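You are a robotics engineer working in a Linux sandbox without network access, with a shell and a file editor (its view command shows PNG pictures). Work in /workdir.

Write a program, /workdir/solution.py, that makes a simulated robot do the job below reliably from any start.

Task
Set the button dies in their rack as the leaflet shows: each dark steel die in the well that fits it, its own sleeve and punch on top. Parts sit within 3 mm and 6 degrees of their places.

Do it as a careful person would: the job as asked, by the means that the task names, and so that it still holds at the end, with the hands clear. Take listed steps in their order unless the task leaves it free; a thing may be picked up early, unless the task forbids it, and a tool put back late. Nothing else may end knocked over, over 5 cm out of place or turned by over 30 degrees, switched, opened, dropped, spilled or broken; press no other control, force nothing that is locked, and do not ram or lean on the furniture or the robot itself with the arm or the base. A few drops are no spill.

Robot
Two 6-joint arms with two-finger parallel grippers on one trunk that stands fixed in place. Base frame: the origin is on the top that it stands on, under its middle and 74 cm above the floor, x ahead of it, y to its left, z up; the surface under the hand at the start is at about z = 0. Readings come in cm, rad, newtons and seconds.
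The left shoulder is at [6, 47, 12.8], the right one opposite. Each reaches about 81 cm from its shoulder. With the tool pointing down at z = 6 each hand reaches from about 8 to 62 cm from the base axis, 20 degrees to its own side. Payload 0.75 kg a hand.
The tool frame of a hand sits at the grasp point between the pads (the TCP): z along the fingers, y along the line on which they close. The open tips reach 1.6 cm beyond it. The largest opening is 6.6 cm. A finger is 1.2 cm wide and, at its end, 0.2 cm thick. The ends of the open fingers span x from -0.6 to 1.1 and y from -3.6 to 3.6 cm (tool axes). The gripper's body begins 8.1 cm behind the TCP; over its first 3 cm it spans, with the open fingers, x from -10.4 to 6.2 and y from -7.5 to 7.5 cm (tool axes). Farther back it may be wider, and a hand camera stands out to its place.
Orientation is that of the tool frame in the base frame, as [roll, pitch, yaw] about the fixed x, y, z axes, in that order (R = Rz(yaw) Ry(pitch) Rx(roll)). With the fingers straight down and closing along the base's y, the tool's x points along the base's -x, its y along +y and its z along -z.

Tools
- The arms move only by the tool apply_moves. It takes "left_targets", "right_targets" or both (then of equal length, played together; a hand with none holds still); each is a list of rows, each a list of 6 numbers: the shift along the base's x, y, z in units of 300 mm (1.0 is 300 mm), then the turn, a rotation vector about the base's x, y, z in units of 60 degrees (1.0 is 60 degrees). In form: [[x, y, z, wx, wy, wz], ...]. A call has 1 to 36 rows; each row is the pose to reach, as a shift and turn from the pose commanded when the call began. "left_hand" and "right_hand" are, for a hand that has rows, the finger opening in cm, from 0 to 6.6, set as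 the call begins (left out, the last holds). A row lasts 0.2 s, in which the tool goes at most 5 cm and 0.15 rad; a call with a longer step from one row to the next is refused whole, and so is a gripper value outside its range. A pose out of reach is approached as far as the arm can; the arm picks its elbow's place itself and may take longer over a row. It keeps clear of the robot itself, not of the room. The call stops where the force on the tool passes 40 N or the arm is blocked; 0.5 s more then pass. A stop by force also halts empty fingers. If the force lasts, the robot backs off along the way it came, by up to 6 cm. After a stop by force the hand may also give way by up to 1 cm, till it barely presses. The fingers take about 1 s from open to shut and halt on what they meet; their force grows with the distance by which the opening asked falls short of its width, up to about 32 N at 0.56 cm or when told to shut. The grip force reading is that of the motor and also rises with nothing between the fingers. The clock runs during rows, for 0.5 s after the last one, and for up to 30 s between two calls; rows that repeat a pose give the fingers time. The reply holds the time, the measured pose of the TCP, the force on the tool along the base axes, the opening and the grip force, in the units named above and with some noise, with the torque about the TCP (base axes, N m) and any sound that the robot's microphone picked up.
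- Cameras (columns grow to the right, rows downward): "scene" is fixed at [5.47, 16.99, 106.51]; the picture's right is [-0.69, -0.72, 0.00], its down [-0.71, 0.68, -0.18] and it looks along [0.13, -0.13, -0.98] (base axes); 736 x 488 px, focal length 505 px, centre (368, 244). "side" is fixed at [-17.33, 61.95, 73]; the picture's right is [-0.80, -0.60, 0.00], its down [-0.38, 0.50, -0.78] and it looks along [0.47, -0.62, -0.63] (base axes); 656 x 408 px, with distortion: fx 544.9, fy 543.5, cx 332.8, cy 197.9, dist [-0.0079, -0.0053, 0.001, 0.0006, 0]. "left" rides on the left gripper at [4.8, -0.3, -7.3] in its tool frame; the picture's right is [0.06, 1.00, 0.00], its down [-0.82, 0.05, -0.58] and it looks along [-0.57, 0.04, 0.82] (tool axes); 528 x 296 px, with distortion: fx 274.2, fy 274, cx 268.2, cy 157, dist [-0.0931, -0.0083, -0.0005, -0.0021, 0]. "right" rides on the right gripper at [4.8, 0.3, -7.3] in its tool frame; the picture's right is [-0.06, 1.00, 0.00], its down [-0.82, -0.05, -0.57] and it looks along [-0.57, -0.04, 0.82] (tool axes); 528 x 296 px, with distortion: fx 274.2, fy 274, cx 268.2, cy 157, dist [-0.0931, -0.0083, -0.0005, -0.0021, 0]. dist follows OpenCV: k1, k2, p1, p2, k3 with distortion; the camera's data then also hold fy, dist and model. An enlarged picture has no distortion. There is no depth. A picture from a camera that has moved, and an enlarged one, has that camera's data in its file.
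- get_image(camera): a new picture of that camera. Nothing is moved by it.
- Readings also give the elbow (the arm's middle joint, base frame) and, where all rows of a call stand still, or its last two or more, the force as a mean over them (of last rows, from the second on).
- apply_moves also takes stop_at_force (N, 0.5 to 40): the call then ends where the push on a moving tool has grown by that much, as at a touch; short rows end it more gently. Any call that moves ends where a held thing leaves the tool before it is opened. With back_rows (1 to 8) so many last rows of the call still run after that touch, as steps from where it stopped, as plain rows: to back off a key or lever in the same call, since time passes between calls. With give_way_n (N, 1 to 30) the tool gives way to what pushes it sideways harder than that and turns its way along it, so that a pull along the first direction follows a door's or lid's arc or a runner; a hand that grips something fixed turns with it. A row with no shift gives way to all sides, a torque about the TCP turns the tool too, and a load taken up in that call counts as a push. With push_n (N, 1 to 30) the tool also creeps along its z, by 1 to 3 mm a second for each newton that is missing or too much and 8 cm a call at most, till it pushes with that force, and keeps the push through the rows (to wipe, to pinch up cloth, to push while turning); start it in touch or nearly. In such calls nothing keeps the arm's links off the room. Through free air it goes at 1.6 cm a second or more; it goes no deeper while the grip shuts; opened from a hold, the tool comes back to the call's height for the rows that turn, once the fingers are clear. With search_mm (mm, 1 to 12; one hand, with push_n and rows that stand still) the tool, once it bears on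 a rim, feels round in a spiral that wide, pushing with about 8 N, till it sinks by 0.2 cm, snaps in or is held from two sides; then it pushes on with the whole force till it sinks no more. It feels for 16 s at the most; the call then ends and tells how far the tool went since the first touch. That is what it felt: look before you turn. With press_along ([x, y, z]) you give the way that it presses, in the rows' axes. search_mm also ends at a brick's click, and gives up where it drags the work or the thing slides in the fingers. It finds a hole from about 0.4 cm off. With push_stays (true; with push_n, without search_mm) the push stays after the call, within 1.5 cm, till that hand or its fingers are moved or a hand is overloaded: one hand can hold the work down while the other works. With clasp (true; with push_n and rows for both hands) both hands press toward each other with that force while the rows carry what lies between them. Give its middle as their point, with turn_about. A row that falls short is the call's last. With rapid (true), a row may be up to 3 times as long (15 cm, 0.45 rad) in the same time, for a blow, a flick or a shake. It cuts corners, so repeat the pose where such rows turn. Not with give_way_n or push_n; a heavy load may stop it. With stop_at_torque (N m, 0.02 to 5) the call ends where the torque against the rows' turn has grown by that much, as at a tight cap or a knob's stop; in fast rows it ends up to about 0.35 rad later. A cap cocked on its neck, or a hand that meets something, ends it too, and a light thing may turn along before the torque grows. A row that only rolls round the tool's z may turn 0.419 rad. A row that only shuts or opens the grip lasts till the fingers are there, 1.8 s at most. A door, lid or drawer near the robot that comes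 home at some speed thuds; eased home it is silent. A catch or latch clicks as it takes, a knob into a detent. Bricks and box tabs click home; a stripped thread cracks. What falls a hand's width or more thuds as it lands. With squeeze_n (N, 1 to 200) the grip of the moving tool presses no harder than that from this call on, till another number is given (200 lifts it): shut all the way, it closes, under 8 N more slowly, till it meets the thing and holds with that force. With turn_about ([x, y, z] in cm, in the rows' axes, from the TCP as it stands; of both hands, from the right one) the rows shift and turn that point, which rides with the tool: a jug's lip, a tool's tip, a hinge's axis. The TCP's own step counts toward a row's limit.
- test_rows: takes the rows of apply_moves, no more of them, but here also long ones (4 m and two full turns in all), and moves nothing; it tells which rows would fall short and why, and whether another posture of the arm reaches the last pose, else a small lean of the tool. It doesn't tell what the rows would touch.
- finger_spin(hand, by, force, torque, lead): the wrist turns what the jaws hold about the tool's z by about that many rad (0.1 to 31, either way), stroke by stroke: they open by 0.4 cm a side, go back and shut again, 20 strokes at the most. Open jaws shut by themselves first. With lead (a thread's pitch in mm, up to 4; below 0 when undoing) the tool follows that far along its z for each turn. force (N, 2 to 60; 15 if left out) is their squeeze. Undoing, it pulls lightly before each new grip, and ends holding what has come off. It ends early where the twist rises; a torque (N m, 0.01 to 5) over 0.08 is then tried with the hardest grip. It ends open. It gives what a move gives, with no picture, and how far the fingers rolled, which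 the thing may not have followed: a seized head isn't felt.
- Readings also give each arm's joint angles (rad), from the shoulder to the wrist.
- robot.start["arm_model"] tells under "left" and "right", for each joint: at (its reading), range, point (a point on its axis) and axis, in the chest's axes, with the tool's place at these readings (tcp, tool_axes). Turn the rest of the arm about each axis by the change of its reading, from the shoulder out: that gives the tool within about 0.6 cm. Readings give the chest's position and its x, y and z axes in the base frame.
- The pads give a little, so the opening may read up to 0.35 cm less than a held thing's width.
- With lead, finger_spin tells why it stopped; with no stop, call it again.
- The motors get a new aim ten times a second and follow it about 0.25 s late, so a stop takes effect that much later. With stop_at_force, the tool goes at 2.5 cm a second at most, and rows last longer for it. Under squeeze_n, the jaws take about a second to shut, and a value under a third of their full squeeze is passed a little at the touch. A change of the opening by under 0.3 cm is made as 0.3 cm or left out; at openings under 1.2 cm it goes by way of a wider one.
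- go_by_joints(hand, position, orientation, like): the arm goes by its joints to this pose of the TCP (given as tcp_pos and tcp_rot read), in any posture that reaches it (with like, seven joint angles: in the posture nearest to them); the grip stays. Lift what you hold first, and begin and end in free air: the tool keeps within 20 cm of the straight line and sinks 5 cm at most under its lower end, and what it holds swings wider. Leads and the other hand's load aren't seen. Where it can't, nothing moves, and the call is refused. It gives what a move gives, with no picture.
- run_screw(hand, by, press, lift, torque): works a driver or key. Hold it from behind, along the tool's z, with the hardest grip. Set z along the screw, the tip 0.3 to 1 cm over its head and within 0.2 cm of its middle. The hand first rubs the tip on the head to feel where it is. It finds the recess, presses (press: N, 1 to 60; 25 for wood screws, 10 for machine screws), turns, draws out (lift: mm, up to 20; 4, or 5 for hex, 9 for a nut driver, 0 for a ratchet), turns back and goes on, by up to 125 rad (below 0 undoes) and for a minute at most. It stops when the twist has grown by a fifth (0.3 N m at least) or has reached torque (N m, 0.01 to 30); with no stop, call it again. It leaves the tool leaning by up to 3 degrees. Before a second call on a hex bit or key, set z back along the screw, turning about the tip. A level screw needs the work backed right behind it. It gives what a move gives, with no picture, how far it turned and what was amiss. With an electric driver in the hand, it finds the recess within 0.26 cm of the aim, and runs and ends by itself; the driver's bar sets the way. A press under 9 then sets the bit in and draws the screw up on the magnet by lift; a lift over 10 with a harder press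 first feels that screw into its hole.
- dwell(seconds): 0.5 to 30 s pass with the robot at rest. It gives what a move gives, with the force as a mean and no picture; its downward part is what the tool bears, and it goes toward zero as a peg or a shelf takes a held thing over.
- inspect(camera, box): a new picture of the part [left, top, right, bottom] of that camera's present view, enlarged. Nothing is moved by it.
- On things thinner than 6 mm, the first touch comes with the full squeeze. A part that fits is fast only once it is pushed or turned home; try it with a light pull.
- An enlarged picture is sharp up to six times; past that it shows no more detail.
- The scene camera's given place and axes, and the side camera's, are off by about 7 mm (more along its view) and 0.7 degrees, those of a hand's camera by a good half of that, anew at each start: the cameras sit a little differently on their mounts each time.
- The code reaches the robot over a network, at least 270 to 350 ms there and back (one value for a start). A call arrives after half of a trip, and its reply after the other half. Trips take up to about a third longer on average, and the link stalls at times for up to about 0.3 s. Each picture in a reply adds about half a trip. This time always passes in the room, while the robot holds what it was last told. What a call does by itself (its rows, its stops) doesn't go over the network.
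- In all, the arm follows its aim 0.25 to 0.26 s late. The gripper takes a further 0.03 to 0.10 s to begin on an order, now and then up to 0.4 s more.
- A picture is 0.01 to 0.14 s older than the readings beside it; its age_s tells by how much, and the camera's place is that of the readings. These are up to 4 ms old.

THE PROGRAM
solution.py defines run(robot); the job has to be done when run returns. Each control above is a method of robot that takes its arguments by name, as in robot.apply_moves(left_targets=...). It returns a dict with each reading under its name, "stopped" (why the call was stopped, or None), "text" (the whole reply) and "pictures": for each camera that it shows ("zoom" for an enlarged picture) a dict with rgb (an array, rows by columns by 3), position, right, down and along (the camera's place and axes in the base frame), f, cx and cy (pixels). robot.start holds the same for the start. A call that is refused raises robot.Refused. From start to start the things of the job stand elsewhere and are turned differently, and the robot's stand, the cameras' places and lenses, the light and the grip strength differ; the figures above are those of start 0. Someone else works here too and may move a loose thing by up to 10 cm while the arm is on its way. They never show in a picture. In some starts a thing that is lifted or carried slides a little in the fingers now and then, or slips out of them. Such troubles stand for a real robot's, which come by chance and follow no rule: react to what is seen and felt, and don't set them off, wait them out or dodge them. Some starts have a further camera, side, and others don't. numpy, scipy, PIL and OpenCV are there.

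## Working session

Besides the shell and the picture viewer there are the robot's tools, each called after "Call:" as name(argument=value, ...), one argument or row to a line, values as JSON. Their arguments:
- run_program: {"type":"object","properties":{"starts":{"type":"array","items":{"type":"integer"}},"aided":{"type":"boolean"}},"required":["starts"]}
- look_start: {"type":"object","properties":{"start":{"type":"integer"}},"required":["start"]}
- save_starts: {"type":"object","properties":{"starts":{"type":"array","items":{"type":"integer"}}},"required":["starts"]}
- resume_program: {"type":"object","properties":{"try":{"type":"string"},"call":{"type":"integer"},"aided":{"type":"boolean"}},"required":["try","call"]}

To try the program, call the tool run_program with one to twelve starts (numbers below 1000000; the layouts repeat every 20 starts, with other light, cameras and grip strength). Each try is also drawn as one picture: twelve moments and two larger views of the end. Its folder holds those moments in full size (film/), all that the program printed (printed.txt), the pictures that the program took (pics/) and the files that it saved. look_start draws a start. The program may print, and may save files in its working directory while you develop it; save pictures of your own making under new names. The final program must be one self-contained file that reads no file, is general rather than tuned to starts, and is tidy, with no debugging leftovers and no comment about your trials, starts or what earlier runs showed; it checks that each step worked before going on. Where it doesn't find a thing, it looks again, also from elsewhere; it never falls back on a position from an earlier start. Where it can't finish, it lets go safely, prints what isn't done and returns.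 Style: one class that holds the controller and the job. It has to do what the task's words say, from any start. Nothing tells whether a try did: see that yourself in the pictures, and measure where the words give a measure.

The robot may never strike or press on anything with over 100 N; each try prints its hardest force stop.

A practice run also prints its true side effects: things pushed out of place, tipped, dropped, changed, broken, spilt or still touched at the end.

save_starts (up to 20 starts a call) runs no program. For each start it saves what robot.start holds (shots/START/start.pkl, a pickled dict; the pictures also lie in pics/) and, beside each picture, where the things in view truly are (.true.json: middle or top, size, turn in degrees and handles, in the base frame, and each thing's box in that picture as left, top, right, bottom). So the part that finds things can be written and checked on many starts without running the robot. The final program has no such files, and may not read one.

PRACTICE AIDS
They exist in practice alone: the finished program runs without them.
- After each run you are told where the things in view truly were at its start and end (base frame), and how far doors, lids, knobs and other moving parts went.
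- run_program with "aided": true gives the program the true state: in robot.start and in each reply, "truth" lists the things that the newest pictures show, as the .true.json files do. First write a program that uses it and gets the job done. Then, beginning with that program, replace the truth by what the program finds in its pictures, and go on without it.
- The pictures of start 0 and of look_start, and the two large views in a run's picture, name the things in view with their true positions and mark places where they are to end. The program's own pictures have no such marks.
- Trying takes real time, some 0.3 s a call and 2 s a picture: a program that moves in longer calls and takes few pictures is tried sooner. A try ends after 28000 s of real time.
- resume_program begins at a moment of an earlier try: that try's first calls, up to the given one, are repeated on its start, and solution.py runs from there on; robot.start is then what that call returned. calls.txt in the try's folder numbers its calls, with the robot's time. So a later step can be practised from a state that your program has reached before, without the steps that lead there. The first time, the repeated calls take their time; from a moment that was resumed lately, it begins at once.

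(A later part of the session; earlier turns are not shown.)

```bash
cd /workdir; cat dev/b_vis.py dev/c_parts.py
```

```text
def make_view(picture):
    u, _, vt = np.linalg.svd(np.array([picture["right"], picture["down"], picture["along"]], float))
    return Record(eye=np.array(picture["position"], float), axes=u @ vt, f=picture["f"], rgb=picture["rgb"], mask=None, maps={},
                  centre=np.array([picture["cx"], picture["cy"]]) - 0.5, floor=float(0.25 * np.median(picture["rgb"]) + 3))


def stitched(pictures):
    """One view from enlarged pictures of equal scale."""
    h, w = pictures[0]["rgb"].shape[:2]
    centres = np.array([[p["cx"], p["cy"]] for p in pictures])
    corners = np.round(centres.max(0) - centres).astype(int)
    rgb = np.zeros((corners[:, 1].max() + h, corners[:, 0].max() + w, 3), np.uint8)
    for picture, (u, v) in zip(pictures, corners):
        rgb[v:v + h, u:u + w] = picture["rgb"]
    return changed(make_view(pictures[len(pictures) // 2]), rgb=rgb, centre=centres.max(0) - 0.5)


def changed(view, **changes):
    return Record(**{**vars(view), "maps": {}, **changes})


def tones(view):
    if "tones" not in view.maps:
        view.maps["tones"] = cv2.GaussianBlur(np.log(view.rgb.astype(np.float32) + view.floor), (0, 0), 0.7)
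    return view.maps["tones"]


def faint(view):
    """The contrast of an edge that just stands out from the picture's grain."""
    if "faint" not in view.maps:
        img = tones(view)[::3]
        view.maps["faint"] = float(np.clip(3 * np.median(np.linalg.norm(img[:, 2:] - img[:, :-2], axis=2)), 0.05, 0.1))
    return view.maps["faint"]


def project(view, points):
    d = (np.asarray(points, float) - view.eye) @ view.axes.T
    return d[..., :2] / np.maximum(d[..., 2:], 0.5) * view.f + view.centre


def on_plane(view, pixels, z):
    d = (np.asarray(pixels, float) - view.centre) / view.f
    ray = d @ view.axes[:2] + view.axes[2]
    return view.eye + ray * (z - view.eye[2]) / ray[..., 2:]


def cut(view, point, size):
    """The part of a view that lies within size of a point."""
    r = size * view.f / max((point - view.eye) @ view.axes[2], 1)
    limit = np.array(view.rgb.shape[1::-1])
    (u0, v0), (u1, v1) = np.clip(project(view, point) + [[-r], [r]], [[0], [8]], [limit - 8, limit]).astype(int)
    window = np.s_[v0:v1, u0:u1]
    return changed(view, rgb=view.rgb[window], centre=view.centre - [u0, v0], mask=None if view.mask is None else view.mask[window])


def shrunk(view, point, density):
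    """The view with no more than so many pixels to the cm at a point."""
    by = min(1.0, density * np.linalg.norm(point - view.eye) / view.f)
    rgb = cv2.resize(view.rgb, None, fx=by, fy=by, interpolation=cv2.INTER_AREA)
    mask = None if view.mask is None else cv2.resize(view.mask.astype(np.uint8), rgb.shape[1::-1]) > 0
    return changed(view, f=view.f * by, rgb=rgb, centre=(view.centre + 0.5) * by - 0.5, mask=mask)


def unshaded(view):
    """The view with only its colours left, free of shadows and highlights."""
    rgb = view.rgb.astype(np.float32) + view.floor
    return changed(view, rgb=100 * rgb / rgb.mean(2, keepdims=True), floor=0)


def in_sight(view, points):
    """Which points lie inside the picture and not behind the fingers."""
    uv = project(view, points)
    h, w = view.rgb.shape[:2]
    ok = ((uv > 2) & (uv < [w - 3, h - 3])).all(-1) & ((points - view.eye) @ view.axes[2] > 2)
    if view.mask is not None:
        ok[ok] = ~view.mask[uv[ok, 1].astype(int), uv[ok, 0].astype(int)]
    return ok


def normals(view, points, tangents):
    uv = project(view, points)
    t = unit(project(view, points + 0.01 * tangents) - uv)
    return uv, np.stack([-t[:, 1], t[:, 0]], 1)


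def probe(view, uv, n, reach):
    """Places and strengths of the picture's edges on short lines across the expected ones."""
    k = np.arange(-reach - 1.5, reach + 1.51, 0.5)
    grid = (uv[:, None] + k[None, :, None] * n[:, None]).astype(np.float32)
    along = np.stack([n[:, 1], -n[:, 0]], 1)[:, None].astype(np.float32)
    profile = sum(cv2.remap(tones(view), grid + j * along, None, cv2.INTER_LINEAR, borderMode=cv2.BORDER_REPLICATE)
                  for j in (-1.5, 0, 1.5)) / 3
    g = np.linalg.norm(profile[:, 3:] - profile[:, :-3], axis=2)
    a, b, c = g[:, :-2], g[:, 1:-1], g[:, 2:]
    place = k[1:-4] + 0.75 + 0.25 * np.clip((a - c) / np.minimum(a - 2 * b + c, -1e-6), -1, 1)
    return place, np.where((b >= a) & (b > c), b * b / (b * b + faint(view) ** 2), 0)


def edge_maps(view, blur):
    """How near each pixel is to an edge, for eight directions."""
    if blur not in view.maps:
        gx, gy = cv2.Sobel(tones(view), -1, 1, 0) / 4, cv2.Sobel(tones(view), -1, 0, 1) / 4
        xx, xy, yy = (gx * gx).sum(2), (gx * gy).sum(2), (gy * gy).sum(2)
        maps = []
        for a in np.arange(8) * np.pi / 8:
            c, s = float(np.cos(a)), float(np.sin(a))
            across = xx * c * c + 2 * xy * c * s + yy * s * s
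            beside = np.zeros((3, 3), np.uint8)
            beside[[1 + round(s), 1 - round(s)], [1 + round(c), 1 - round(c)]] = 1
            g = np.maximum(5 * across - 4 * (xx + yy), 0) * (across >= cv2.dilate(across, beside))
            maps.append(cv2.GaussianBlur(cv2.dilate(g / (g + (0.6 * faint(view)) ** 2), np.ones((3, 3))), (0, 0), blur))
        view.maps[blur] = np.array(maps) - 0.7 * cv2.GaussianBlur(np.mean(maps, 0), (0, 0), 2 + blur)
    return view.maps[blur]


def best_shifts(views, points, tangents, reach, blur, count):
    """The shifts across the line of sight, of up to reach, that lay the model best on the edges in versions of one view."""
    view, maps = views[0], sum(edge_maps(view, blur) for view in views)
    scale = view.f / np.median((points - view.eye) @ view.axes[2])
    r = int(min(reach * scale, 150)) + 1
    uv, n = normals(view, points, tangents)
    h, w = maps.shape[1:]
    total = np.zeros((2 * r + 1, 2 * r + 1), np.float32)
    bins = np.round(np.arctan2(n[:, 1], n[:, 0]) / (np.pi / 8)).astype(int) % 8
    for j, (u, v) in zip(bins.tolist(), np.round(uv).astype(int).tolist()):
        v0, v1, u0, u1 = max(v - r, 0), min(v + r + 1, h), max(u - r, 0), min(u + r + 1, w)
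        if v1 > v0 and u1 > u0:
            total[v0 - v + r:v1 - v + r, u0 - u + r:u1 - u + r] += maps[j, v0:v1, u0:u1]
    peaks = np.argwhere(total == cv2.dilate(total, np.ones((9, 9))))
    peaks = peaks[np.argsort(-total[peaks[:, 0], peaks[:, 1]])[:count]]
    return (peaks[:, ::-1] - r) @ view.axes[:2] / scale, total[peaks[:, 0], peaks[:, 1]] / len(points)


def refine(views, edges, R, t, prior, widths):
    """Moves a model's pose onto the edges in the views; prior is (R, t, information matrix)."""
    fit = Record(R=R, t=t, score=0.0, count=0, info=prior[2])
    for width in widths:
        rows = []
        for view in views:
            points, tangents = edges(view, fit.R, fit.t)
            if len(points) >= 8:
                uv, n = normals(view, points, tangents)
                d = (points - view.eye) @ view.axes.T
                m = (n @ view.axes[:2] - (n * d[:, :2]).sum(1, keepdims=True) / d[:, 2:] * view.axes[2]) * view.f / d[:, 2:]
                rows.append((np.hstack([m, np.cross(points - fit.t, m)]), *probe(view, uv, n, int(3 * width) + 2)))
        if not rows:
            fit.score = 0.0
            break
        J, place, strength = (np.vstack(r) for r in zip(*rows))
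        off = np.r_[fit.t - prior[1], turn_of(fit.R @ prior[0].T)]
        step = np.zeros(6)
        for _ in range(4):
            match = strength * np.exp(-0.5 * ((place - (J @ step)[:, None]) / width) ** 2)
            total = match.sum(1)
            weight = total / (total + 0.15) / (6 * width ** 2)
            fit.info = J.T @ (J * weight[:, None]) + prior[2]
            step = np.linalg.solve(fit.info, J.T @ (weight * (match * place).sum(1) / (total + 1e-9)) - prior[2] @ off)
        fit.t, fit.R = fit.t + step[:3], turn(step[3:]) @ fit.R
        fit.score, fit.count = match.max(1).mean(), len(J)
    return fit


def locate(view, edges, R, t, spread, reach, tries=3, start=6.0):
    """Searches for a model near a pose. spread: how far each of its six coordinates may be off."""
    prior = (R, t, np.diag(1 / np.square(spread)) if np.ndim(spread) == 1 else spread)
    points, tangents = edges(view, R, t)
    if len(points) < 8:
        return Record(R=R, t=t, score=0.0, count=0, info=prior[2])
    widths = [w for w in (8, 6, 4.5, 3, 2, 1.5, 1, 1) if w <= start]
    shifts = best_shifts([view], points, tangents, reach, min(start / 2, 3.0), tries)[0] if reach else [np.zeros(3)]
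    return max((refine([view], edges, R, t + s, prior, widths) for s in shifts), key=lambda fit: fit.score)


def support(view, edges, fit):
    """The share and the length of a fitted outline that the picture bears out, counting each picture edge once."""
    points, tangents = edges(view, fit.R, fit.t)
    if len(points) < 8:
        return 0.0, 0.0
    uv, n = normals(view, points, tangents)
    place, strength = probe(view, uv, n, 4)
    scale = view.f / ((fit.t - view.eye) @ view.axes[2])
    apart = uv[:, None] - uv
    across = (apart * n[:, None]).sum(2) ** 2
    weight = 0.35 / np.exp(-across / 4 - ((apart ** 2).sum(2) - across) / (0.2 * scale) ** 2).sum(1)
    return weight @ (strength * np.exp(-0.5 * place ** 2)).max(1) / weight.sum(), weight.sum()


def line(a, b, step):
    a, b = np.array(a, float), np.array(b, float)
    n = max(2, int(np.linalg.norm(b - a) / step))
    return a + (np.arange(n)[:, None] + 0.5) / n * (b - a), np.tile(unit(b - a), (n, 1))


def circle(centre, radius, n=40):
    a = np.arange(n) * 2 * np.pi / n
    return centre + radius * np.stack([np.cos(a), np.sin(a), 0 * a], 1), np.stack([-np.sin(a), np.cos(a), 0 * a], 1)


def rectangle(x0, x1, y, z):
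    corners = [[x0, -y, z], [x0, y, z], [x1, y, z], [x1, -y, z]]
    return [line(corners[k - 1], corners[k], 0.45) for k in range(4)]


def joined(pieces):
    return np.vstack([p[0] for p in pieces]), np.vstack([p[1] for p in pieces])


def finger_edges(width):
    """The outline of the finger ends, in tool axes, as the hand's camera sees it."""
    pieces = []
    for s in (-1, 1):
        y = width / 2
        pieces += [line([0.88, s * y, TIP], [-0.13, s * y, TIP], 0.08),
                   line([-0.13, s * y, TIP], [-1.15, s * (y + 0.273), -1.4], 0.12),
                   line([0.88, s * (y + 0.15), TIP], [1.28, s * (y + 1.03), -0.4], 0.1)]
    return joined(pieces)


def fit_fingers(views):
    """How far the fingers lie from where a hand camera's views, given in tool axes, should have them."""
    def edges(view, R, t):
        points, tangents = finger_edges(view.width)
        seen = in_sight(view, points @ R.T + t)
        return points[seen] @ R.T + t, tangents[seen] @ R.T
    spread, along = np.repeat([0.4, 0.003], 3), views[-1].axes[2]
    fit = max((locate(views[-1], edges, np.eye(3), along * d, spread, 1.2) for d in (-0.5, 0, 0.5)), key=lambda fit: fit.score)
    return refine(views, edges, fit.R, fit.t, (np.eye(3), np.zeros(3), np.diag(spread ** -2)), (3, 2, 1.5, 1))


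def finger_mask(view, p, R, width):
    mask = np.zeros(view.rgb.shape[:2], np.uint8)
    blade = [[0.88, 0.15, TIP], [0.88, 0, TIP], [-0.13, 0, TIP], [-2.2, 0.55, -4.5], [-3, 3, -4.5], [1.7, 2, -2.6]]
    root = [[-3.2, 0.6, -7], [-2.2, 0.55, -4.5], [1.2, 0.4, -3], [1.2, 4.2, -3], [-3, 5, -7]]
    for s in (-1, 1):
        for corners in (blade, root):
            uv = project(view, ((np.array(corners) + Y * width / 2) * [1, s, 1]) @ R.T + p)
            cv2.fillConvexPoly(mask, cv2.convexHull(np.round(uv).astype(np.int32)), 1)
    return cv2.dilate(mask, np.ones((7, 7))) > 0


RACK_EDGES = joined([circle(w - Z * z, r + extra, 36) for w, r in zip(WELLS, RADIUS)
                     for extra, z in ((0.2, 0), (0.05, 0.19), (0.05, 1.23))]
                    + rectangle(-3.83, -2.4, 14.02, 0.02) + rectangle(-4, 4, 14.2, -0.16) + rectangle(-4.28, 4.28, 14.4, -1.5))


def under_rack_top(points, eye):
    """Which points, in the rack's axes, its wooden block hides from the eye."""
    hidden = np.zeros(len(points), bool)
    for z, extra, edge in ((-0.19, 0.0, 0.1), (0.0, 0.13, -0.25)):
        q = points + (eye - points) * ((z - points[:, 2]) / (eye[2] - points[:, 2]))[:, None]
        in_well = (np.linalg.norm(q[:, None, :2] - WELLS[:, :2], axis=2) < RADIUS + extra).any(1)
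        hidden |= (points[:, 2] < z - 0.02) & (np.abs(q[:, :2]) < [4 + edge, 14.2 + edge]).all(1) & ~in_well
    return hidden


# The shapes, with radii given as insets from the size's RADIUS and heights over the foot.
RIMS = {"die": [(0.105, 0), (0.01, 0.1), (0.01, 2.33), (0.065, 2.4), (0.505, 2.4), (0.505, 3.19), (0.605, 3.3)],
        "sleeve": [(0.065, 0), (0.012, 0.07), (0.025, 1.2), (0.012, 2.33), (0.065, 2.4),
                   (0.355, 0), (0.475, 0.125), (0.475, 2.275), (0.355, 2.4)],
        "punch": [(0.61, 0), (0.505, 0.1), (0.205, 1.35), (0.35, 2.8)]}
WALLS = {"die": [(0.01, 0.1, 2.33), (0.505, 2.4, 3.19)], "sleeve": [(0.012, 0.07, 2.33)],
         "punch": [(0.505, 0.1, 1.35), (0.205, 1.35, 2.6)]}
SOLIDS = {"die": [(0.03, 9, 0.11, 2.32), (0.12, 9, 0.01, 2.39), (0.525, 9, 2.39, 3.18), (0.62, 9, 3.1, 3.29)],
          "sleeve": [(0.04, 0.46, 0.125, 2.275), (0.08, 0.34, 0.01, 2.39)],
          "punch": [(0.62, 9, 0.01, 0.2), (0.525, 9, 0.11, 1.4), (0.225, 9, 1.36, 2.55), (0.37, 9, 2.5, 2.79)]}


def part_hides(part, points, eye, grow=0.0):
    """Which points, in the part's axes about its middle, it hides from the eye."""
    if part.kind == "rack":
        return under_rack_top(points, eye)
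    hidden = np.zeros(len(points), bool)
    ray, r = eye - points, RADIUS[part.size]
    rise = np.where(np.abs(ray[:, 2]) < 1e-6, 1e-6, ray[:, 2])
    closest = -(points[:, :2] * ray[:, :2]).sum(1) / np.maximum((ray[:, :2] ** 2).sum(1), 1e-9)
    for outer, inner, low, high in SOLIDS[part.kind]:
        a, b = np.sort(np.clip((np.array([[low - grow], [high + grow]]) - HEIGHT[part.kind] / 2 - points[:, 2]) / rise, 0, 1), 0)
        first, last, least = (np.linalg.norm(points[:, :2] + ray[:, :2] * s[:, None], axis=1) for s in (a, b, np.clip(closest, a, b)))
        hidden |= (b > a) & (least < r - outer + grow) & (np.maximum(first, last) > r - inner - grow)
    return hidden


def part_outline(part, eye):
    """The rims and the sides of a part, in its axes about its middle, as seen from the eye."""
    r, half = RADIUS[part.size], HEIGHT[part.kind] / 2
    pieces = [circle(Z * (z - half), r - inset, int(16 * (r + 1 - inset))) for inset, z in RIMS[part.kind]]
    for inset, low, high in WALLS[part.kind]:
        for s in (-1, 1):
            a = np.arctan2(eye[1], eye[0]) + s * np.arccos(min((r - inset) / max(np.hypot(*eye[:2]), 1e-6), 1))
            side = (r - inset) * np.array([np.cos(a), np.sin(a), 0])
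            pieces.append(line(side + Z * (low - half), side + Z * (high - half), 0.2))
    points, tangents = joined(pieces)
    seen = ~part_hides(part, points, eye)
    return points[seen], tangents[seen]


def unhidden(view, points, tangents, others):
    """Leaves out the edges that lie off the picture or behind other parts."""
    seen = in_sight(view, points)
    for other in others:
        seen &= ~part_hides(other, (points - other.t) @ other.R, (view.eye - other.t) @ other.R, 0.1)
    return points[seen], tangents[seen]


def part_edges(part, others=()):
    def edges(view, R, t):
        points, tangents = part_outline(part, (view.eye - t) @ R)
        return unhidden(view, points @ R.T + t, tangents @ R.T, others)
    return edges


def seat_of(rack, part, height=None):
    """The middle of a part in its seat, or the point at a height over its well."""
    return rack.t + rack.R @ (WELLS[part.size] + Z * (SEAT[part.kind] + HEIGHT[part.kind] / 2 if height is None else height))


def rack_edges(seated=(), others=()):
    """The edges of the rack and of the parts that sit in it."""
    outlines = {}

    def outline(eye):
        middles = [seat_of(Record(R=np.eye(3), t=np.zeros(3)), part) for part in seated]
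        pieces = [part_outline(part, eye - middle) for part, middle in zip(seated, middles)]
        points, tangents = joined([RACK_EDGES] + [(p + middle, t) for (p, t), middle in zip(pieces, middles)])
        seen = ~under_rack_top(points, eye)
        for part, middle in zip(seated, middles):
            seen &= ~part_hides(part, points - middle, eye - middle)
        return points[seen], tangents[seen]

    def edges(view, R, t):
        eye = (view.eye - t) @ R
        key = tuple(np.round(eye * 20 / eye[2]))
        if key not in outlines:
            outlines[key] = outline(eye)
        points, tangents = outlines[key]
        return unhidden(view, points @ R.T + t, tangents @ R.T, others)
    return edges


def tilt_of(R):
    return np.arccos(np.clip(R[2, 2], -1, 1))


def stands(R):
    """Whether a part stands on its foot or on its head."""
    return abs(R[2, 2]) > 0.995


def levelled(R):
    return np.diag([1, np.sign(R[2, 2]), np.sign(R[2, 2])]) if stands(R) else R


def drop_to_rest(part, R):
    """How far the part's middle is over its lowest point."""
    return max((RADIUS[part.size] - inset) * np.sin(tilt_of(R)) - (z - HEIGHT[part.kind] / 2) * R[2, 2] for inset, z in RIMS[part.kind])
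```

```bash
cd /workdir; cat dev/d_survey.py dev/e_plan.py
```

```text
# The top view: a grid in the rack's axes.
CELL = 0.2
ANY_WAY = [rot_z(a) @ rot_y(tilt) for tilt, n in ((0, 1), (np.pi, 1), (0.5, 8), (1.45, 18)) for a in np.arange(n) * 2 * np.pi / n]
GRID = np.stack(np.meshgrid(np.arange(-35, 35, CELL), np.arange(-63, 63, CELL), indexing="ij"), -1)


def disc(across):
    return cv2.getStructuringElement(cv2.MORPH_ELLIPSE, (int(across / CELL) | 1,) * 2)


def cell_of(points):
    cells = np.clip(np.round((points[..., :2] - GRID[0, 0]) / CELL).astype(int), 0, np.array(GRID.shape[:2]) - 1)
    return cells[..., 0], cells[..., 1]


def top_view(view, rack, z):
    """The picture's log colours on the grid at a height, and where it has them."""
    view = shrunk(view, rack.t, 7)
    points = GRID @ rack.R[:, :2].T + rack.t + Z * (z - rack.t[2])
    uv = project(view, points).astype(np.float32)
    rgb = cv2.remap(view.rgb.astype(np.float32), uv, None, cv2.INTER_LINEAR, borderMode=cv2.BORDER_REPLICATE)
    return np.log(rgb + 8), in_sight(view, points) & rgb.any(-1)


def hue(logs):
    return np.stack([logs[..., 0] - logs[..., 1], logs[..., 1] - logs[..., 2]], -1)


def largest(mask):
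    n, labels, stats, _ = cv2.connectedComponentsWithStats(mask.astype(np.uint8))
    return labels == 1 + np.argmax(stats[1:, cv2.CC_STAT_AREA]) if n > 1 else mask


def opened(mask, across):
    return cv2.morphologyEx(mask.astype(np.uint8), cv2.MORPH_OPEN, disc(across)) > 0


def closed(mask, across):
    return cv2.morphologyEx(mask.astype(np.uint8), cv2.MORPH_CLOSE, disc(across)) > 0


def grown(mask, by):
    return cv2.dilate(mask.astype(np.uint8), disc(2 * by)) > 0


def find_rack(view, seated):
    """Searches the table for the rack, turned any way."""
    middle, edges, guesses = np.array([32, 0, RACK_TOP]), rack_edges(seated), []
    small = shrunk(view, middle, 3.5)
    for yaw in np.arange(48) * np.pi / 24:
        points, tangents = edges(small, rot_z(yaw), middle)
        shifts, scores = best_shifts([small], points[::3], tangents[::3], 24, 1.0, 2)
        guesses += [(score, yaw, on_plane(view, project(view, middle + shift), RACK_TOP)) for shift, score in zip(shifts, scores)]
    fits = [locate(cut(view, t, 20), edges, rot_z(yaw), t, [1, 1, 1, 0.012, 0.012, 0.08], 1.5, 2, 4.5)
            for _, yaw, t in sorted(guesses, key=lambda g: -g[0])[:10]]
    return max(fits, key=lambda fit: fit.score)


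def foot_line(paper):
    """The ends of the straight edge that the paper turns to the rack, in the rack's axes."""
    angles, reach = np.arange(0, 2 * np.pi, 0.01), np.arange(6, 50, CELL / 2)
    rays = np.stack([np.cos(angles), np.sin(angles)], 1)[:, None] * reach[:, None]
    hit = paper[cell_of(rays)]
    points = rays[np.arange(len(rays)), hit.argmax(1)][hit.any(1)]
    if len(points) < 40:
        return None
    near = max((np.abs((points - a) @ unit(b - a)[::-1].dot([[1, 0], [0, -1]])) < 0.25 for a, b in zip(points, np.roll(points, 30, 0))), key=sum)
    middle = points[near].mean(0)
    along = np.linalg.svd(points[near] - middle, full_matrices=False)[2][0]
    return middle + np.outer(np.percentile((points[near] - middle) @ along, [0, 100]), along)


def map_table(view, rack):
    """Tells the mat, the leaflet and the other large things from the table by their colours."""
    on_rack = (np.abs(GRID) < [4.8, 15]).all(-1)
    colours = hue(top_view(view, rack, MAT_TOP)[0])
    mat_colour = np.median(colours[grown(on_rack, 5) & ~grown(on_rack, 2)], 0)
    mat = largest(opened(np.linalg.norm(colours - mat_colour, axis=2) < 0.25, 1.0))
    box = cv2.boxPoints(cv2.minAreaRect(np.argwhere(opened(closed(mat, 3), 4))[:, ::-1].astype(np.float32)))
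    mat = cv2.fillConvexPoly(np.zeros(mat.shape, np.uint8), np.round(box).astype(np.int32), 1) > 0
    logs, shown = top_view(view, rack, 0)
    table = np.median(logs[grown(mat, 8) & ~grown(mat, 2) & shown], 0)
    tint, light = hue(logs) - hue(table), (logs - table).mean(2)
    paper = (tint[..., 1] < -0.1) & (np.abs(tint[..., 0] + 0.08) < 0.15) & (light > -0.8) & ~mat & shown
    paper = largest(opened(closed(paper, 0.6), 1.2))
    foot, leaflet = foot_line(paper), None
    if foot is not None:
        along = unit(foot[1] - foot[0])
        back = unit(foot[0] - along * (foot[0] @ along))
        paper = closed(paper, 8) & ((GRID - foot[0]) @ back > 0.3)
        leaflet = Record(t=rack.t + rack.R @ np.r_[foot.mean(0), -RACK_TOP], back=rack.R[:, :2] @ back,
                         along=rack.R[:, :2] @ along, half=np.linalg.norm(foot[1] - foot[0]) / 2)
    clutter = opened(closed((np.linalg.norm(tint, axis=2) > 0.22) & ~grown(mat, 1.0) & shown, 1.0), 6) & ~grown(paper, 1)
    return Record(R=rack.R, t=rack.t, logs=logs, mat=mat, leaflet=leaflet, clutter=clutter, colour=table, mat_hue=mat_colour,
                  open=shown & ~paper & ~clutter & (GRID @ rack.R[0, :2] + rack.t[0] > 8))


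def table_cell(table, points):
    return cell_of((np.asarray(points) - table.t) @ table.R)


def matched(view, table):
    """Another camera's view in the colours of the one that mapped the table."""
    logs, shown = top_view(view, table, 0)
    shared = shown & table.open
    gain = np.exp(np.median((table.logs - logs)[shared], 0)) if shared.sum() > 200 else 1
    return changed(view, rgb=np.clip((view.rgb + 8.0) * gain - 8, 1, 255).astype(np.uint8))


def floor_under(table, rack, point):
    if (np.abs((point - rack.t) @ rack.R)[:2] < [4, 14.2]).all():
        return RACK_TOP
    return MAT_TOP * any(table.mat[table_cell(table, point + 0.5 * circle(0, 1, 8)[0])])


def brass_share(view, table, part, R, t):
    """How much of a part's place in the picture has the colour of brass."""
    points = part_outline(part, (view.eye - t) @ R)[0] @ R.T * 0.9 + t
    u, v = np.round(project(view, points[in_sight(view, points)])).astype(int).T
    return np.mean(hue(np.log(view.rgb[v, u] + 8.0))[:, 1] - hue(table.colour)[1] > 0.45) if len(u) else 0.0


def close_up(view, place, density):
    """What a view shows around a place: fine and rough, and each also unshaded."""
    fine = shrunk(cut(view, place, 5.5), place, density)
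    rough = shrunk(fine, place, 9)
    return Record(place=place, fine=[fine, unshaded(fine)], rough=[rough, unshaded(rough)])


def fit_part(spot, table, rack, part, poses, others, polish=0):
    """The best of these poses for a part in a close-up."""
    edges, floor, view = part_edges(part, others), floor_under(table, rack, spot.place), spot.fine[0]

    def settle(R, t):
        t = on_plane(view, project(view, t), floor_under(table, rack, t) + drop_to_rest(part, R))
        prior = (R, t, np.diag(np.array([2, 2, 0.5] + [0.01 if stands(R) else 0.3] * 3) ** -2.0))
        fit = refine(spot.fine, edges, R, t, prior, (3, 2, 1.5))
        fit = refine([view], edges, fit.R, fit.t, prior, (1, 1))
        brass = brass_share(view, table, part, fit.R, fit.t)
        fit.score, length = support(view, edges, fit) if (brass > 0.15 if part.kind == "sleeve" else brass < 0.25) else (0, 0)
        fit.tint = support(spot.fine[1], edges, fit)[0]
        fit.evidence = (fit.score + TW * fit.tint - TB) * length * (1 + stands(R) * (0.1 + 0.3 * R[2, 2]))
        return fit
    guesses = []
    for R in (R for R in poses if part.kind != "sleeve" or R[2, 2] > -0.5):
        t = on_plane(view, project(view, spot.place), floor + drop_to_rest(part, R))
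        points, tangents = edges(spot.rough[0], R, t)
        if len(points) >= 8:
            guesses += [(score + stands(R), R, t + shift) for shift, score in zip(*best_shifts(spot.rough, points, tangents, 2.4, 0.8, 2))]
    fits = [Record(R=np.eye(3), t=spot.place, score=0.0, evidence=0.0, tint=0)]
    fits += [settle(R, t) for _, R, t in sorted(guesses, key=lambda g: -g[0])[:14]]
    for _ in range(polish):
        for fit in sorted(fits, key=lambda fit: -fit.evidence)[:2]:
            fits += [settle(levelled(fit.R), fit.t + by * axis) for axis in view.axes[:2] for by in (-0.6, -0.3, 0.3, 0.6)]
            fits += [settle(turn(by * axis) @ fit.R, fit.t) for axis in frame_about(fit.R[:, 2]).T[:2] for by in (-0.25, 0.25)]
    return max(fits, key=lambda fit: fit.evidence)


TW, TB = 0.7, 0.35


def outline_on_grid(view, table, points, z):
    """The cells at a height that these points' hull covers in the view."""
    cells = np.stack(table_cell(table, on_plane(view, project(view, points), z))[::-1], 1)
    return cv2.fillConvexPoly(np.zeros(GRID.shape[:2], np.uint8), cv2.convexHull(cells.astype(np.int32)), 1) > 0


def find_spots(view, table, rack, known, over_rack):
    """Places where something small and not yet known stands out from what lies beside it, the plainest first."""
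    logs, shown = top_view(view, table, 2.5)
    features = np.dstack([2 * hue(logs), 0.6 * logs.mean(2)])
    beside = median_filter(features[:, ::3], (1, 25, 1), mode="nearest").repeat(3, 1)[:, :GRID.shape[1]]
    bodies = [np.vstack([circle(foot + Z * z, r)[0] for z in (0, high)]) for foot, r, high in ROBOT]
    bodies += [np.vstack([circle(Z * z, RADIUS[p.size] + 0.5)[0] for z in (-1.7, 1.7)]) @ p.R.T + p.t for p in known]
    bodies += [1.05 * RACK_EDGES[0] @ rack.R.T + rack.t] * (not over_rack)
    usable = shown & table.open & ~np.any([outline_on_grid(view, table, points, 2.5) for points in bodies], 0)
    odd = np.min([np.linalg.norm(features - beside, axis=2), 2 * np.linalg.norm(hue(logs) - table.mat_hue, axis=2) - 0.2,
                  3 * np.linalg.norm(hue(logs) - hue(table.colour), axis=2) + np.maximum((logs - table.colour).mean(2), 0)], 0)
    odd = (np.clip(odd, 0, 0.6) * usable).astype(np.float32)
    odd = cv2.GaussianBlur(cv2.morphologyEx(cv2.blur(odd, (3, 3)), cv2.MORPH_OPEN, disc(1.2)), (0, 0), 0.9 / CELL)
    peaks = np.argwhere((odd == cv2.dilate(odd, disc(4.4))) & (odd > 0.06))
    return [table.t + table.R @ np.r_[GRID[i, j], 2.5 - RACK_TOP] for i, j in sorted(peaks, key=lambda p: -odd[p[0], p[1]])]


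def identify(view, table, rack, parts, decoys, over_rack):
    """Gives a pose to those parts without one that the view shows; decoys are places known to hold none."""
    for kinds, poses, least in ((KINDS[:2], ANY_WAY[:1], 0.6), (KINDS, ANY_WAY, 0.48), (KINDS, ANY_WAY, 0.36)):
        known = [part for part in parts if part.t is not None]
        wanted = [part for part in parts if part.t is None and part.kind in kinds]
        spots = find_spots(view, table, rack, known, over_rack) if wanted else []
        spots = [spot for spot in spots if all(np.linalg.norm((spot - place)[:2]) > 2 for place in decoys)]
        spots = spots[:len(parts) - len(known) + 3 + 5 * over_rack]
        if not spots:
            continue
        spots = [close_up(view, spot, 18) for spot in spots]
        fits = [[fit_part(spot, table, rack, part, poses, known) for spot in spots] for part in wanted]
        gain = np.array([[fit.evidence * (fit.score > least) for fit in row] for row in fits])
        for i, j in sorted(zip(*linear_sum_assignment(gain, maximize=True)), key=lambda pair: -gain[pair]):
            fit = fits[i][j]
            if gain[i, j] > 0.8 * gain[:, j].max() > 0 and all(np.linalg.norm(fit.t - part.t) > 2.2 for part in known):
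                wanted[i].R, wanted[i].t, wanted[i].sure = levelled(fit.R), fit.t, tilt_of(fit.R) < 0.1
                known.append(wanted[i])


# Planning. The room is a map of heights, widened by each of these margins in turn.
MARGINS = (0.1, 0.3, 0.6, 1.0, 1.6)
CRAMP = (np.inf, 8, 3, 1, 0.3, 0)
JOINT_LIMITS = np.array([[-2.6, -1.7, ELBOW_SET + 0.3, -2.4, 0.25, -2.85], [2.6, 1.15, 2.95, 2.4, 2.1, 2.85]])
# How far over its foot the pads take a part, and how far their ends reach beyond that.
WAIST, GRIP_DEPTH = {"die": 1.6, "sleeve": 1.2, "punch": 2.05}, 0.5
# How far the tool can tilt either way with its fingers at the table.
LEAN = (-0.87, 0.7)
# How far over a grasp the hand waits, and how far it may dip under its way while it travels.
HOVER, DIP = 4.0, 1.0


def by_ends(grip):
    """Whether a part that lies so in the tool's axes has its end faces to the pads."""
    return abs(grip.R[1, 2]) > 0.7


def grip_width(part, grip):
    return HEIGHT[part.kind] if by_ends(grip) else 2 * RADIUS[part.size] - 0.4 * (part.kind == "punch")


def safe_tilt(part):
    """Let go with no more tilt than this, a part falls back on its foot."""
    return 0.5 * np.arctan2(RADIUS[part.size] - RIMS[part.kind][0][0], 1.65 if part.kind == "punch" else 1.4)


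def lattice(*axes):
    return np.stack(np.meshgrid(*axes), -1).reshape(-1, len(axes))


def gripper_hull(width):
    """Points on a gripper, in its tool axes."""
    u, v, rise = lattice([0, 0.33, 0.67, 1], [0, 1], np.r_[0:3:0.4, 3:8:0.8]).T
    finger = np.stack([-0.13 - 0.34 * rise + u * (1.01 + 0.54 * rise), width / 2 + v * (0.15 + 0.44 * rise), TIP - rise], 1)
    body = lattice(np.linspace(-10.4, 6.2, 9), np.linspace(-7.5, 7.5, 8), [-8.1, -11.1])
    camera = lattice([3, 4.8, 6.5], [-2, 0, 2], [-6.1])
    wrist = [circle(-Z * z, 6, 12)[0] for z in (15, 20, 24)]
    return np.vstack([finger, finger * [1, -1, 1], body, camera, camera * [1.2, 1, 1.3]] + wrist)


def part_hull(part, pose):
    rims = [circle(Z * (z - HEIGHT[part.kind] / 2), RADIUS[part.size] - inset, 16)[0] for inset, z in RIMS[part.kind]]
    return np.vstack(rims) @ pose.R.T + pose.t


def height_map(table, rack, parts):
    heights = np.maximum(MAT_TOP * table.mat, 11 * table.clutter).astype(np.float32)
    if table.leaflet:
        apart = GRID @ table.R[:, :2].T + table.t - table.leaflet.t
        slope = np.clip(apart @ table.leaflet.back / np.tan(0.49), 0, 28)
        heights = np.maximum(heights, slope * (np.abs(apart @ table.leaflet.along) < table.leaflet.half + 0.5), dtype=np.float32)
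    bodies = [circle(foot + Z * high, r)[0] for foot, r, high in ROBOT] + [RACK_EDGES[0] @ rack.R.T + rack.t]
    for points in bodies + [part_hull(part, part) for part in parts]:
        outline = cv2.convexHull(np.stack(table_cell(table, points)[::-1], 1).astype(np.int32))
        heights = np.maximum(heights, cv2.fillConvexPoly(np.zeros_like(heights), outline, float(points[:, 2].max())))
    widened = np.stack([cv2.dilate(heights, disc(2 * m)) + 0.1 + m / 4 for m in MARGINS], -1)
    return Record(table=table, heights=heights, widened=widened)


def cramp(room, points):
    """The cost of being this close to things: infinite if the points touch them."""
    return CRAMP[(room.widened[table_cell(room.table, points)] < points[:, 2:]).all(0).sum()]


def rests(room, part, pose):
    """Whether a part in this pose neither floats nor is sunk in the table."""
    points = part_hull(part, pose)
    cells = table_cell(room.table, points)
    floor = cv2.erode(np.minimum(room.heights, MAT_TOP), disc(2))
    return (points[:, 2] - room.widened[cells][:, 3]).min() < 0.3 and (points[:, 2] - floor[cells]).min() > -0.65


def joints(arm, p, R):
    """The joint readings at which the arm's tool truly has this pose."""
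    return inverse(arm.hand, p - np.r_[arm.error[6:], 0], R) - arm.error[:6]


def tool_at(arm, q):
    p, R = forward(arm.hand, q + arm.error[:6])
    return p + np.r_[arm.error[6:], 0], R


def strain(arm, R, *places):
    """The cost of poses for being near the ends of the joints' ranges: infinite beyond them."""
    q = np.array([joints(arm, p, R) for p in places])
    spare = np.minimum(q - JOINT_LIMITS[0], JOINT_LIMITS[1] - q).min(0)
    return np.inf if spare.min() < 0 else np.sum(np.maximum(1 - spare / 0.3, 0) ** 2) + 0.1 * np.abs(q[0, [3, 5]]).sum()


def slant_of(grip):
    """The tilt of the tool at which a part that lies so in its axes stands upright."""
    return np.arctan2(grip.R[0, 2], -grip.R[2, 2])


def foot_of(part, pose):
    return pose.t - pose.R[:, 2] * HEIGHT[part.kind] / 2


def seat_pose(arm, rack, part, grip, gap):
    """The tool's pose that holds a part upright with its foot so far over the rim of its seat."""
    R = rack.R @ down(-SIDE[arm.hand] * np.pi / 2 * np.sign(rack.R[0, 0]), slant_of(grip))
    return seat_of(rack, part, RIM[part.kind] + gap) - R @ foot_of(part, grip), R


def can_seat(arm, rack, part, grip):
    p, R = seat_pose(arm, rack, part, grip, 2.5)
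    return not by_ends(grip) and abs(slant_of(grip)) < 0.25 and strain(arm, R, p) < 0.8


def grips(part):
    """The ways in which a part may lie in the tool's axes once it is taken, each with its cost."""
    upright, pad = tilt_of(part.R) < 0.1, X * PAD_X + Z * (TIP - GRIP_DEPTH)
    for slant, shallow in product(np.radians([0, -10, 10, -20, 20, -30, 30] if upright else np.r_[-175:181:5]), (0, 0.45)):
        if not shallow or stands(part.R) and part.kind != "punch":
            R = down(0, slant).T
            grip = Record(R=R, t=pad + R[:, 2] * (HEIGHT[part.kind] / 2 - WAIST[part.kind]) + Z * shallow, turn=R.T)
            if part.kind == "sleeve" and abs(slant) > np.pi / 2:
                grip.R, slant = down(0, slant - np.pi).T, slant - np.pi * np.sign(slant)
            left_over = abs(slant - np.clip(slant, *LEAN))
            yield (6 if upright else 2) * abs(slant) + 6 * left_over + 6 * (left_over > 0.8 * safe_tilt(part)) + 6 * shallow, grip
    for side in (-1, 1) if abs(part.R[2, 2]) < 0.4 else ():
        R = turn(X * side * np.pi / 2)
        yield 16, Record(R=R, t=pad + Z * (RADIUS[part.size] - 0.25) * (part.kind == "sleeve"), turn=R.T)


def plan_grasp(arms, room, rack, part):
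    """The best way to take a part, or None."""
    best, sweeps = Record(cost=np.inf), {}
    for price, grip in sorted(grips(part), key=lambda way: way[0]):
        widths = [min(grip_width(part, grip) + 2 * gap, OPEN) for gap in (0.8, 0.45)]
        for width in set(widths) - set(sweeps):
            sweeps[width] = np.vstack([gripper_hull(width) - Z * back for back in (0, HOVER / 2, HOVER)])
        prices = [price + 6 * (not can_seat(arm, rack, part, grip)) + 0.3 * arm.parked for arm in arms]
        for spin in np.arctan2(part.R[2, 1], part.R[2, 0]) + np.arange(24) * np.pi / 12:
            R = part.R @ rot_z(spin) @ grip.turn
            p = part.t - R @ grip.t
            for arm, cost in zip(arms, np.add(prices, 4 * R[2, 1] ** 2 + by_ends(grip) * (1 + R[2, 2]))):
                if R[2, 2] < -0.55 and abs(R[2, 1]) < 0.6 and cost < best.cost:
                    cost += strain(arm, R, p, p - HOVER * R[:, 2] + Z)
                    for width, extra in zip(widths, (0, 1.5)):
                        if cost + extra < best.cost and (total := cost + extra + cramp(room, sweeps[width] @ R.T + p)) < best.cost:
                            best = Record(cost=total, arm=arm, p=p, R=R, width=width, grip=grip)
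    return best if best.cost < np.inf else None


def free_spots(room):
    """Level places on the table or the mat, and the cost of what stands near each."""
    heights, pick = room.heights, np.s_[::8, ::8]
    free = (cv2.erode(heights, disc(5.6)) >= cv2.dilate(heights, disc(7)) - 0.01) & room.table.open & (heights < MAT_TOP + 0.1)
    near = sum((cv2.dilate(heights, disc(across)) > heights + 0.1)[pick][free[pick]] for across in (8.4, 10))
    return np.c_[GRID[pick][free[pick]], heights[pick][free[pick]] - RACK_TOP] @ room.table.R.T + room.table.t, 0.4 * near


def plan_set_down(arm, arms, room, rack):
    """Where and how to put the held part down so that it is best taken up again, or None."""
    part, ways = arm.part, []
    for tilt in np.r_[np.clip(slant_of(arm.grip), *LEAN), -0.95:0.8:0.085]:
        axis = down(0, tilt) @ arm.grip.R[:, 2]
        rest = unit(axis * ([0, 0, 1] if abs(axis[2]) > 0.7 else [1, 1, 0]))
        off = np.linalg.norm(axis - rest)
        if off < (safe_tilt(part) if rest[2] > 0 else 0.12):
            ways.append((8 * (1 - rest[2]) + 5 * off + 0.1 * abs(tilt), tilt, rest))
    spots, costs = free_spots(room)
    costs += 0.08 * np.linalg.norm(spots - seat_of(rack, part), axis=1) + 0.5 * (spots[:, 2] < 0.5)
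    costs += [strain(arm, down(), spot + 8 * Z) for spot in spots]
    hull, options = gripper_hull(min(grip_width(part, arm.grip) + 1.6, OPEN)), []
    for k in np.argsort(costs)[:60]:
        for (price, tilt, rest), yaw in product(sorted(ways, key=lambda way: way[0])[:8], np.arange(12) * np.pi / 6):
            R = down(yaw, tilt)
            p = spots[k] + Z * drop_to_rest(part, R @ arm.grip.R) - R @ arm.grip.t
            cost = price + costs[k] + strain(arm, R, p, p - HOVER * R[:, 2], p + 5 * Z)
            if cost < np.inf:
                resting = levelled(frame_about(rot_z(yaw) @ rest))
                after = Record(kind=part.kind, size=part.size, R=resting, t=spots[k] + Z * drop_to_rest(part, resting))
                options.append(Record(cost=cost + cramp(room, hull @ R.T + p), p=p, R=R, after=after, key=(k, *resting[:, 2].round(1))))
    best, tried = Record(cost=np.inf), set()
    for option in sorted(options, key=lambda option: option.cost):
        if option.key not in tried and len(tried) < 30 and option.cost + 0.8 < best.cost:
            tried.add(option.key)
            grasp = plan_grasp(arms, room, rack, option.after)
            option.cost += grasp.cost if grasp else np.inf
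            best = min(best, option, key=lambda option: option.cost)
    return best if best.cost < np.inf else None


def plan_look(arms, room, point, distance):
    """A pose from which a hand's camera sees a point from about so far away, or None."""
    best, hull = Record(cost=np.inf), gripper_hull(OPEN)
    for arm, tilt, yaw, back in product(arms, (0, 0.3, -0.3, 0.55), np.arange(12) * np.pi / 6, (1, 1.3)):
        R = down(yaw, tilt)
        p = point - R @ (arm.eye + unit(Z - 0.45 * X) * distance * back)
        cost = strain(arm, R, p) + abs(tilt - 0.3) + back + 0.5 * arm.parked
        if cost < best.cost and (cost := cost + 2 * cramp(room, hull @ R.T + p)) < best.cost:
            best = Record(cost=cost, arm=arm, p=p, R=R)
    return best if best.cost < np.inf else None


def straight(start, goal, step):
    """Poses on the line from one pose to another, at most step apart."""
    (p0, R0), (p1, R1) = start, goal
    spin = turn_of(R1 @ R0.T)
    n = int(max(np.linalg.norm(p1 - p0) / step, np.linalg.norm(spin) / 0.115)) + 1
    return [(p0 + (p1 - p0) * k / n, turn(spin * k / n) @ R0) for k in range(1, n + 1)]


def plan_leg(arm, room, hull, start, goal):
    """Poses that lead from one pose up, across and down to another, as low as the room allows."""
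    best = Record(cost=np.inf, poses=[])
    lowest = [(hull @ R[2]).min() + p[2] for p, R in (start, goal)]
    q0, q1 = joints(arm, *start), joints(arm, *goal)
    shares = np.linspace(0, 1, int(max(np.linalg.norm(goal[0] - start[0]) / 2.4, np.abs(q1 - q0).max() / 0.08)) + 3)
    shares = shares ** 2 * (3 - 2 * shares)
    turns = [tool_at(arm, q0 + s * (q1 - q0))[1] for s in shares]
    for floor, bulge, arch in product((5.6, 6.5, 7.5, 9, 10.5, 13, 18), (0, -6, 6, 12), (0, 3, 7)):
        cost = 0.1 * (floor + abs(bulge) / 2 + arch)
        if cost < best.cost:
            a, b = (pose[0] + Z * max(floor - low, 0) for pose, low in zip((start, goal), lowest))
            poses = [(a + s * (b - a) + np.sin(np.pi * s) * (bulge * X + arch * Z), R) for s, R in zip(shares, turns)]
            points = np.vstack([hull @ R.T + p for p, R in poses])
            cost += 2 * cramp(room, points) + min(cramp(room, points - Z * DIP), 4) + (points[:, 2].min() < 5)
        if cost < best.cost:
            q = np.array([joints(arm, p, R) for p, R in poses])
            if ((q > JOINT_LIMITS[0] - 0.15) & (q < JOINT_LIMITS[1] + 0.1)).all() and np.abs(np.diff(q, axis=0)).max() < 0.5:
                best = Record(cost=cost, poses=straight(start, poses[0], 2) + poses[1:] + straight(poses[-1], goal, 2))
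    return best


def plan_path(arm, room, hull, start, goal):
    """The poses on the way from one pose to another, by a pose in free air if need be, or None."""
    ways = [[plan_leg(arm, room, hull, start, goal)]]
    for share in (0, 0.5, 1) if ways[0][0].cost > 5 else ():
        heading = (1 - share) * joints(arm, *start)[0] + share * joints(arm, *goal)[0]
        via = tool_at(arm, np.array([heading, -0.2, 1.9, 0, np.pi - 1.7, 0]))
        ways.append([plan_leg(arm, room, hull, start, via), plan_leg(arm, room, hull, via, goal)])
    legs = min(ways, key=lambda legs: sum(leg.cost for leg in legs))
    return [pose for leg in legs for pose in leg.poses] if all(leg.poses for leg in legs) else None
```

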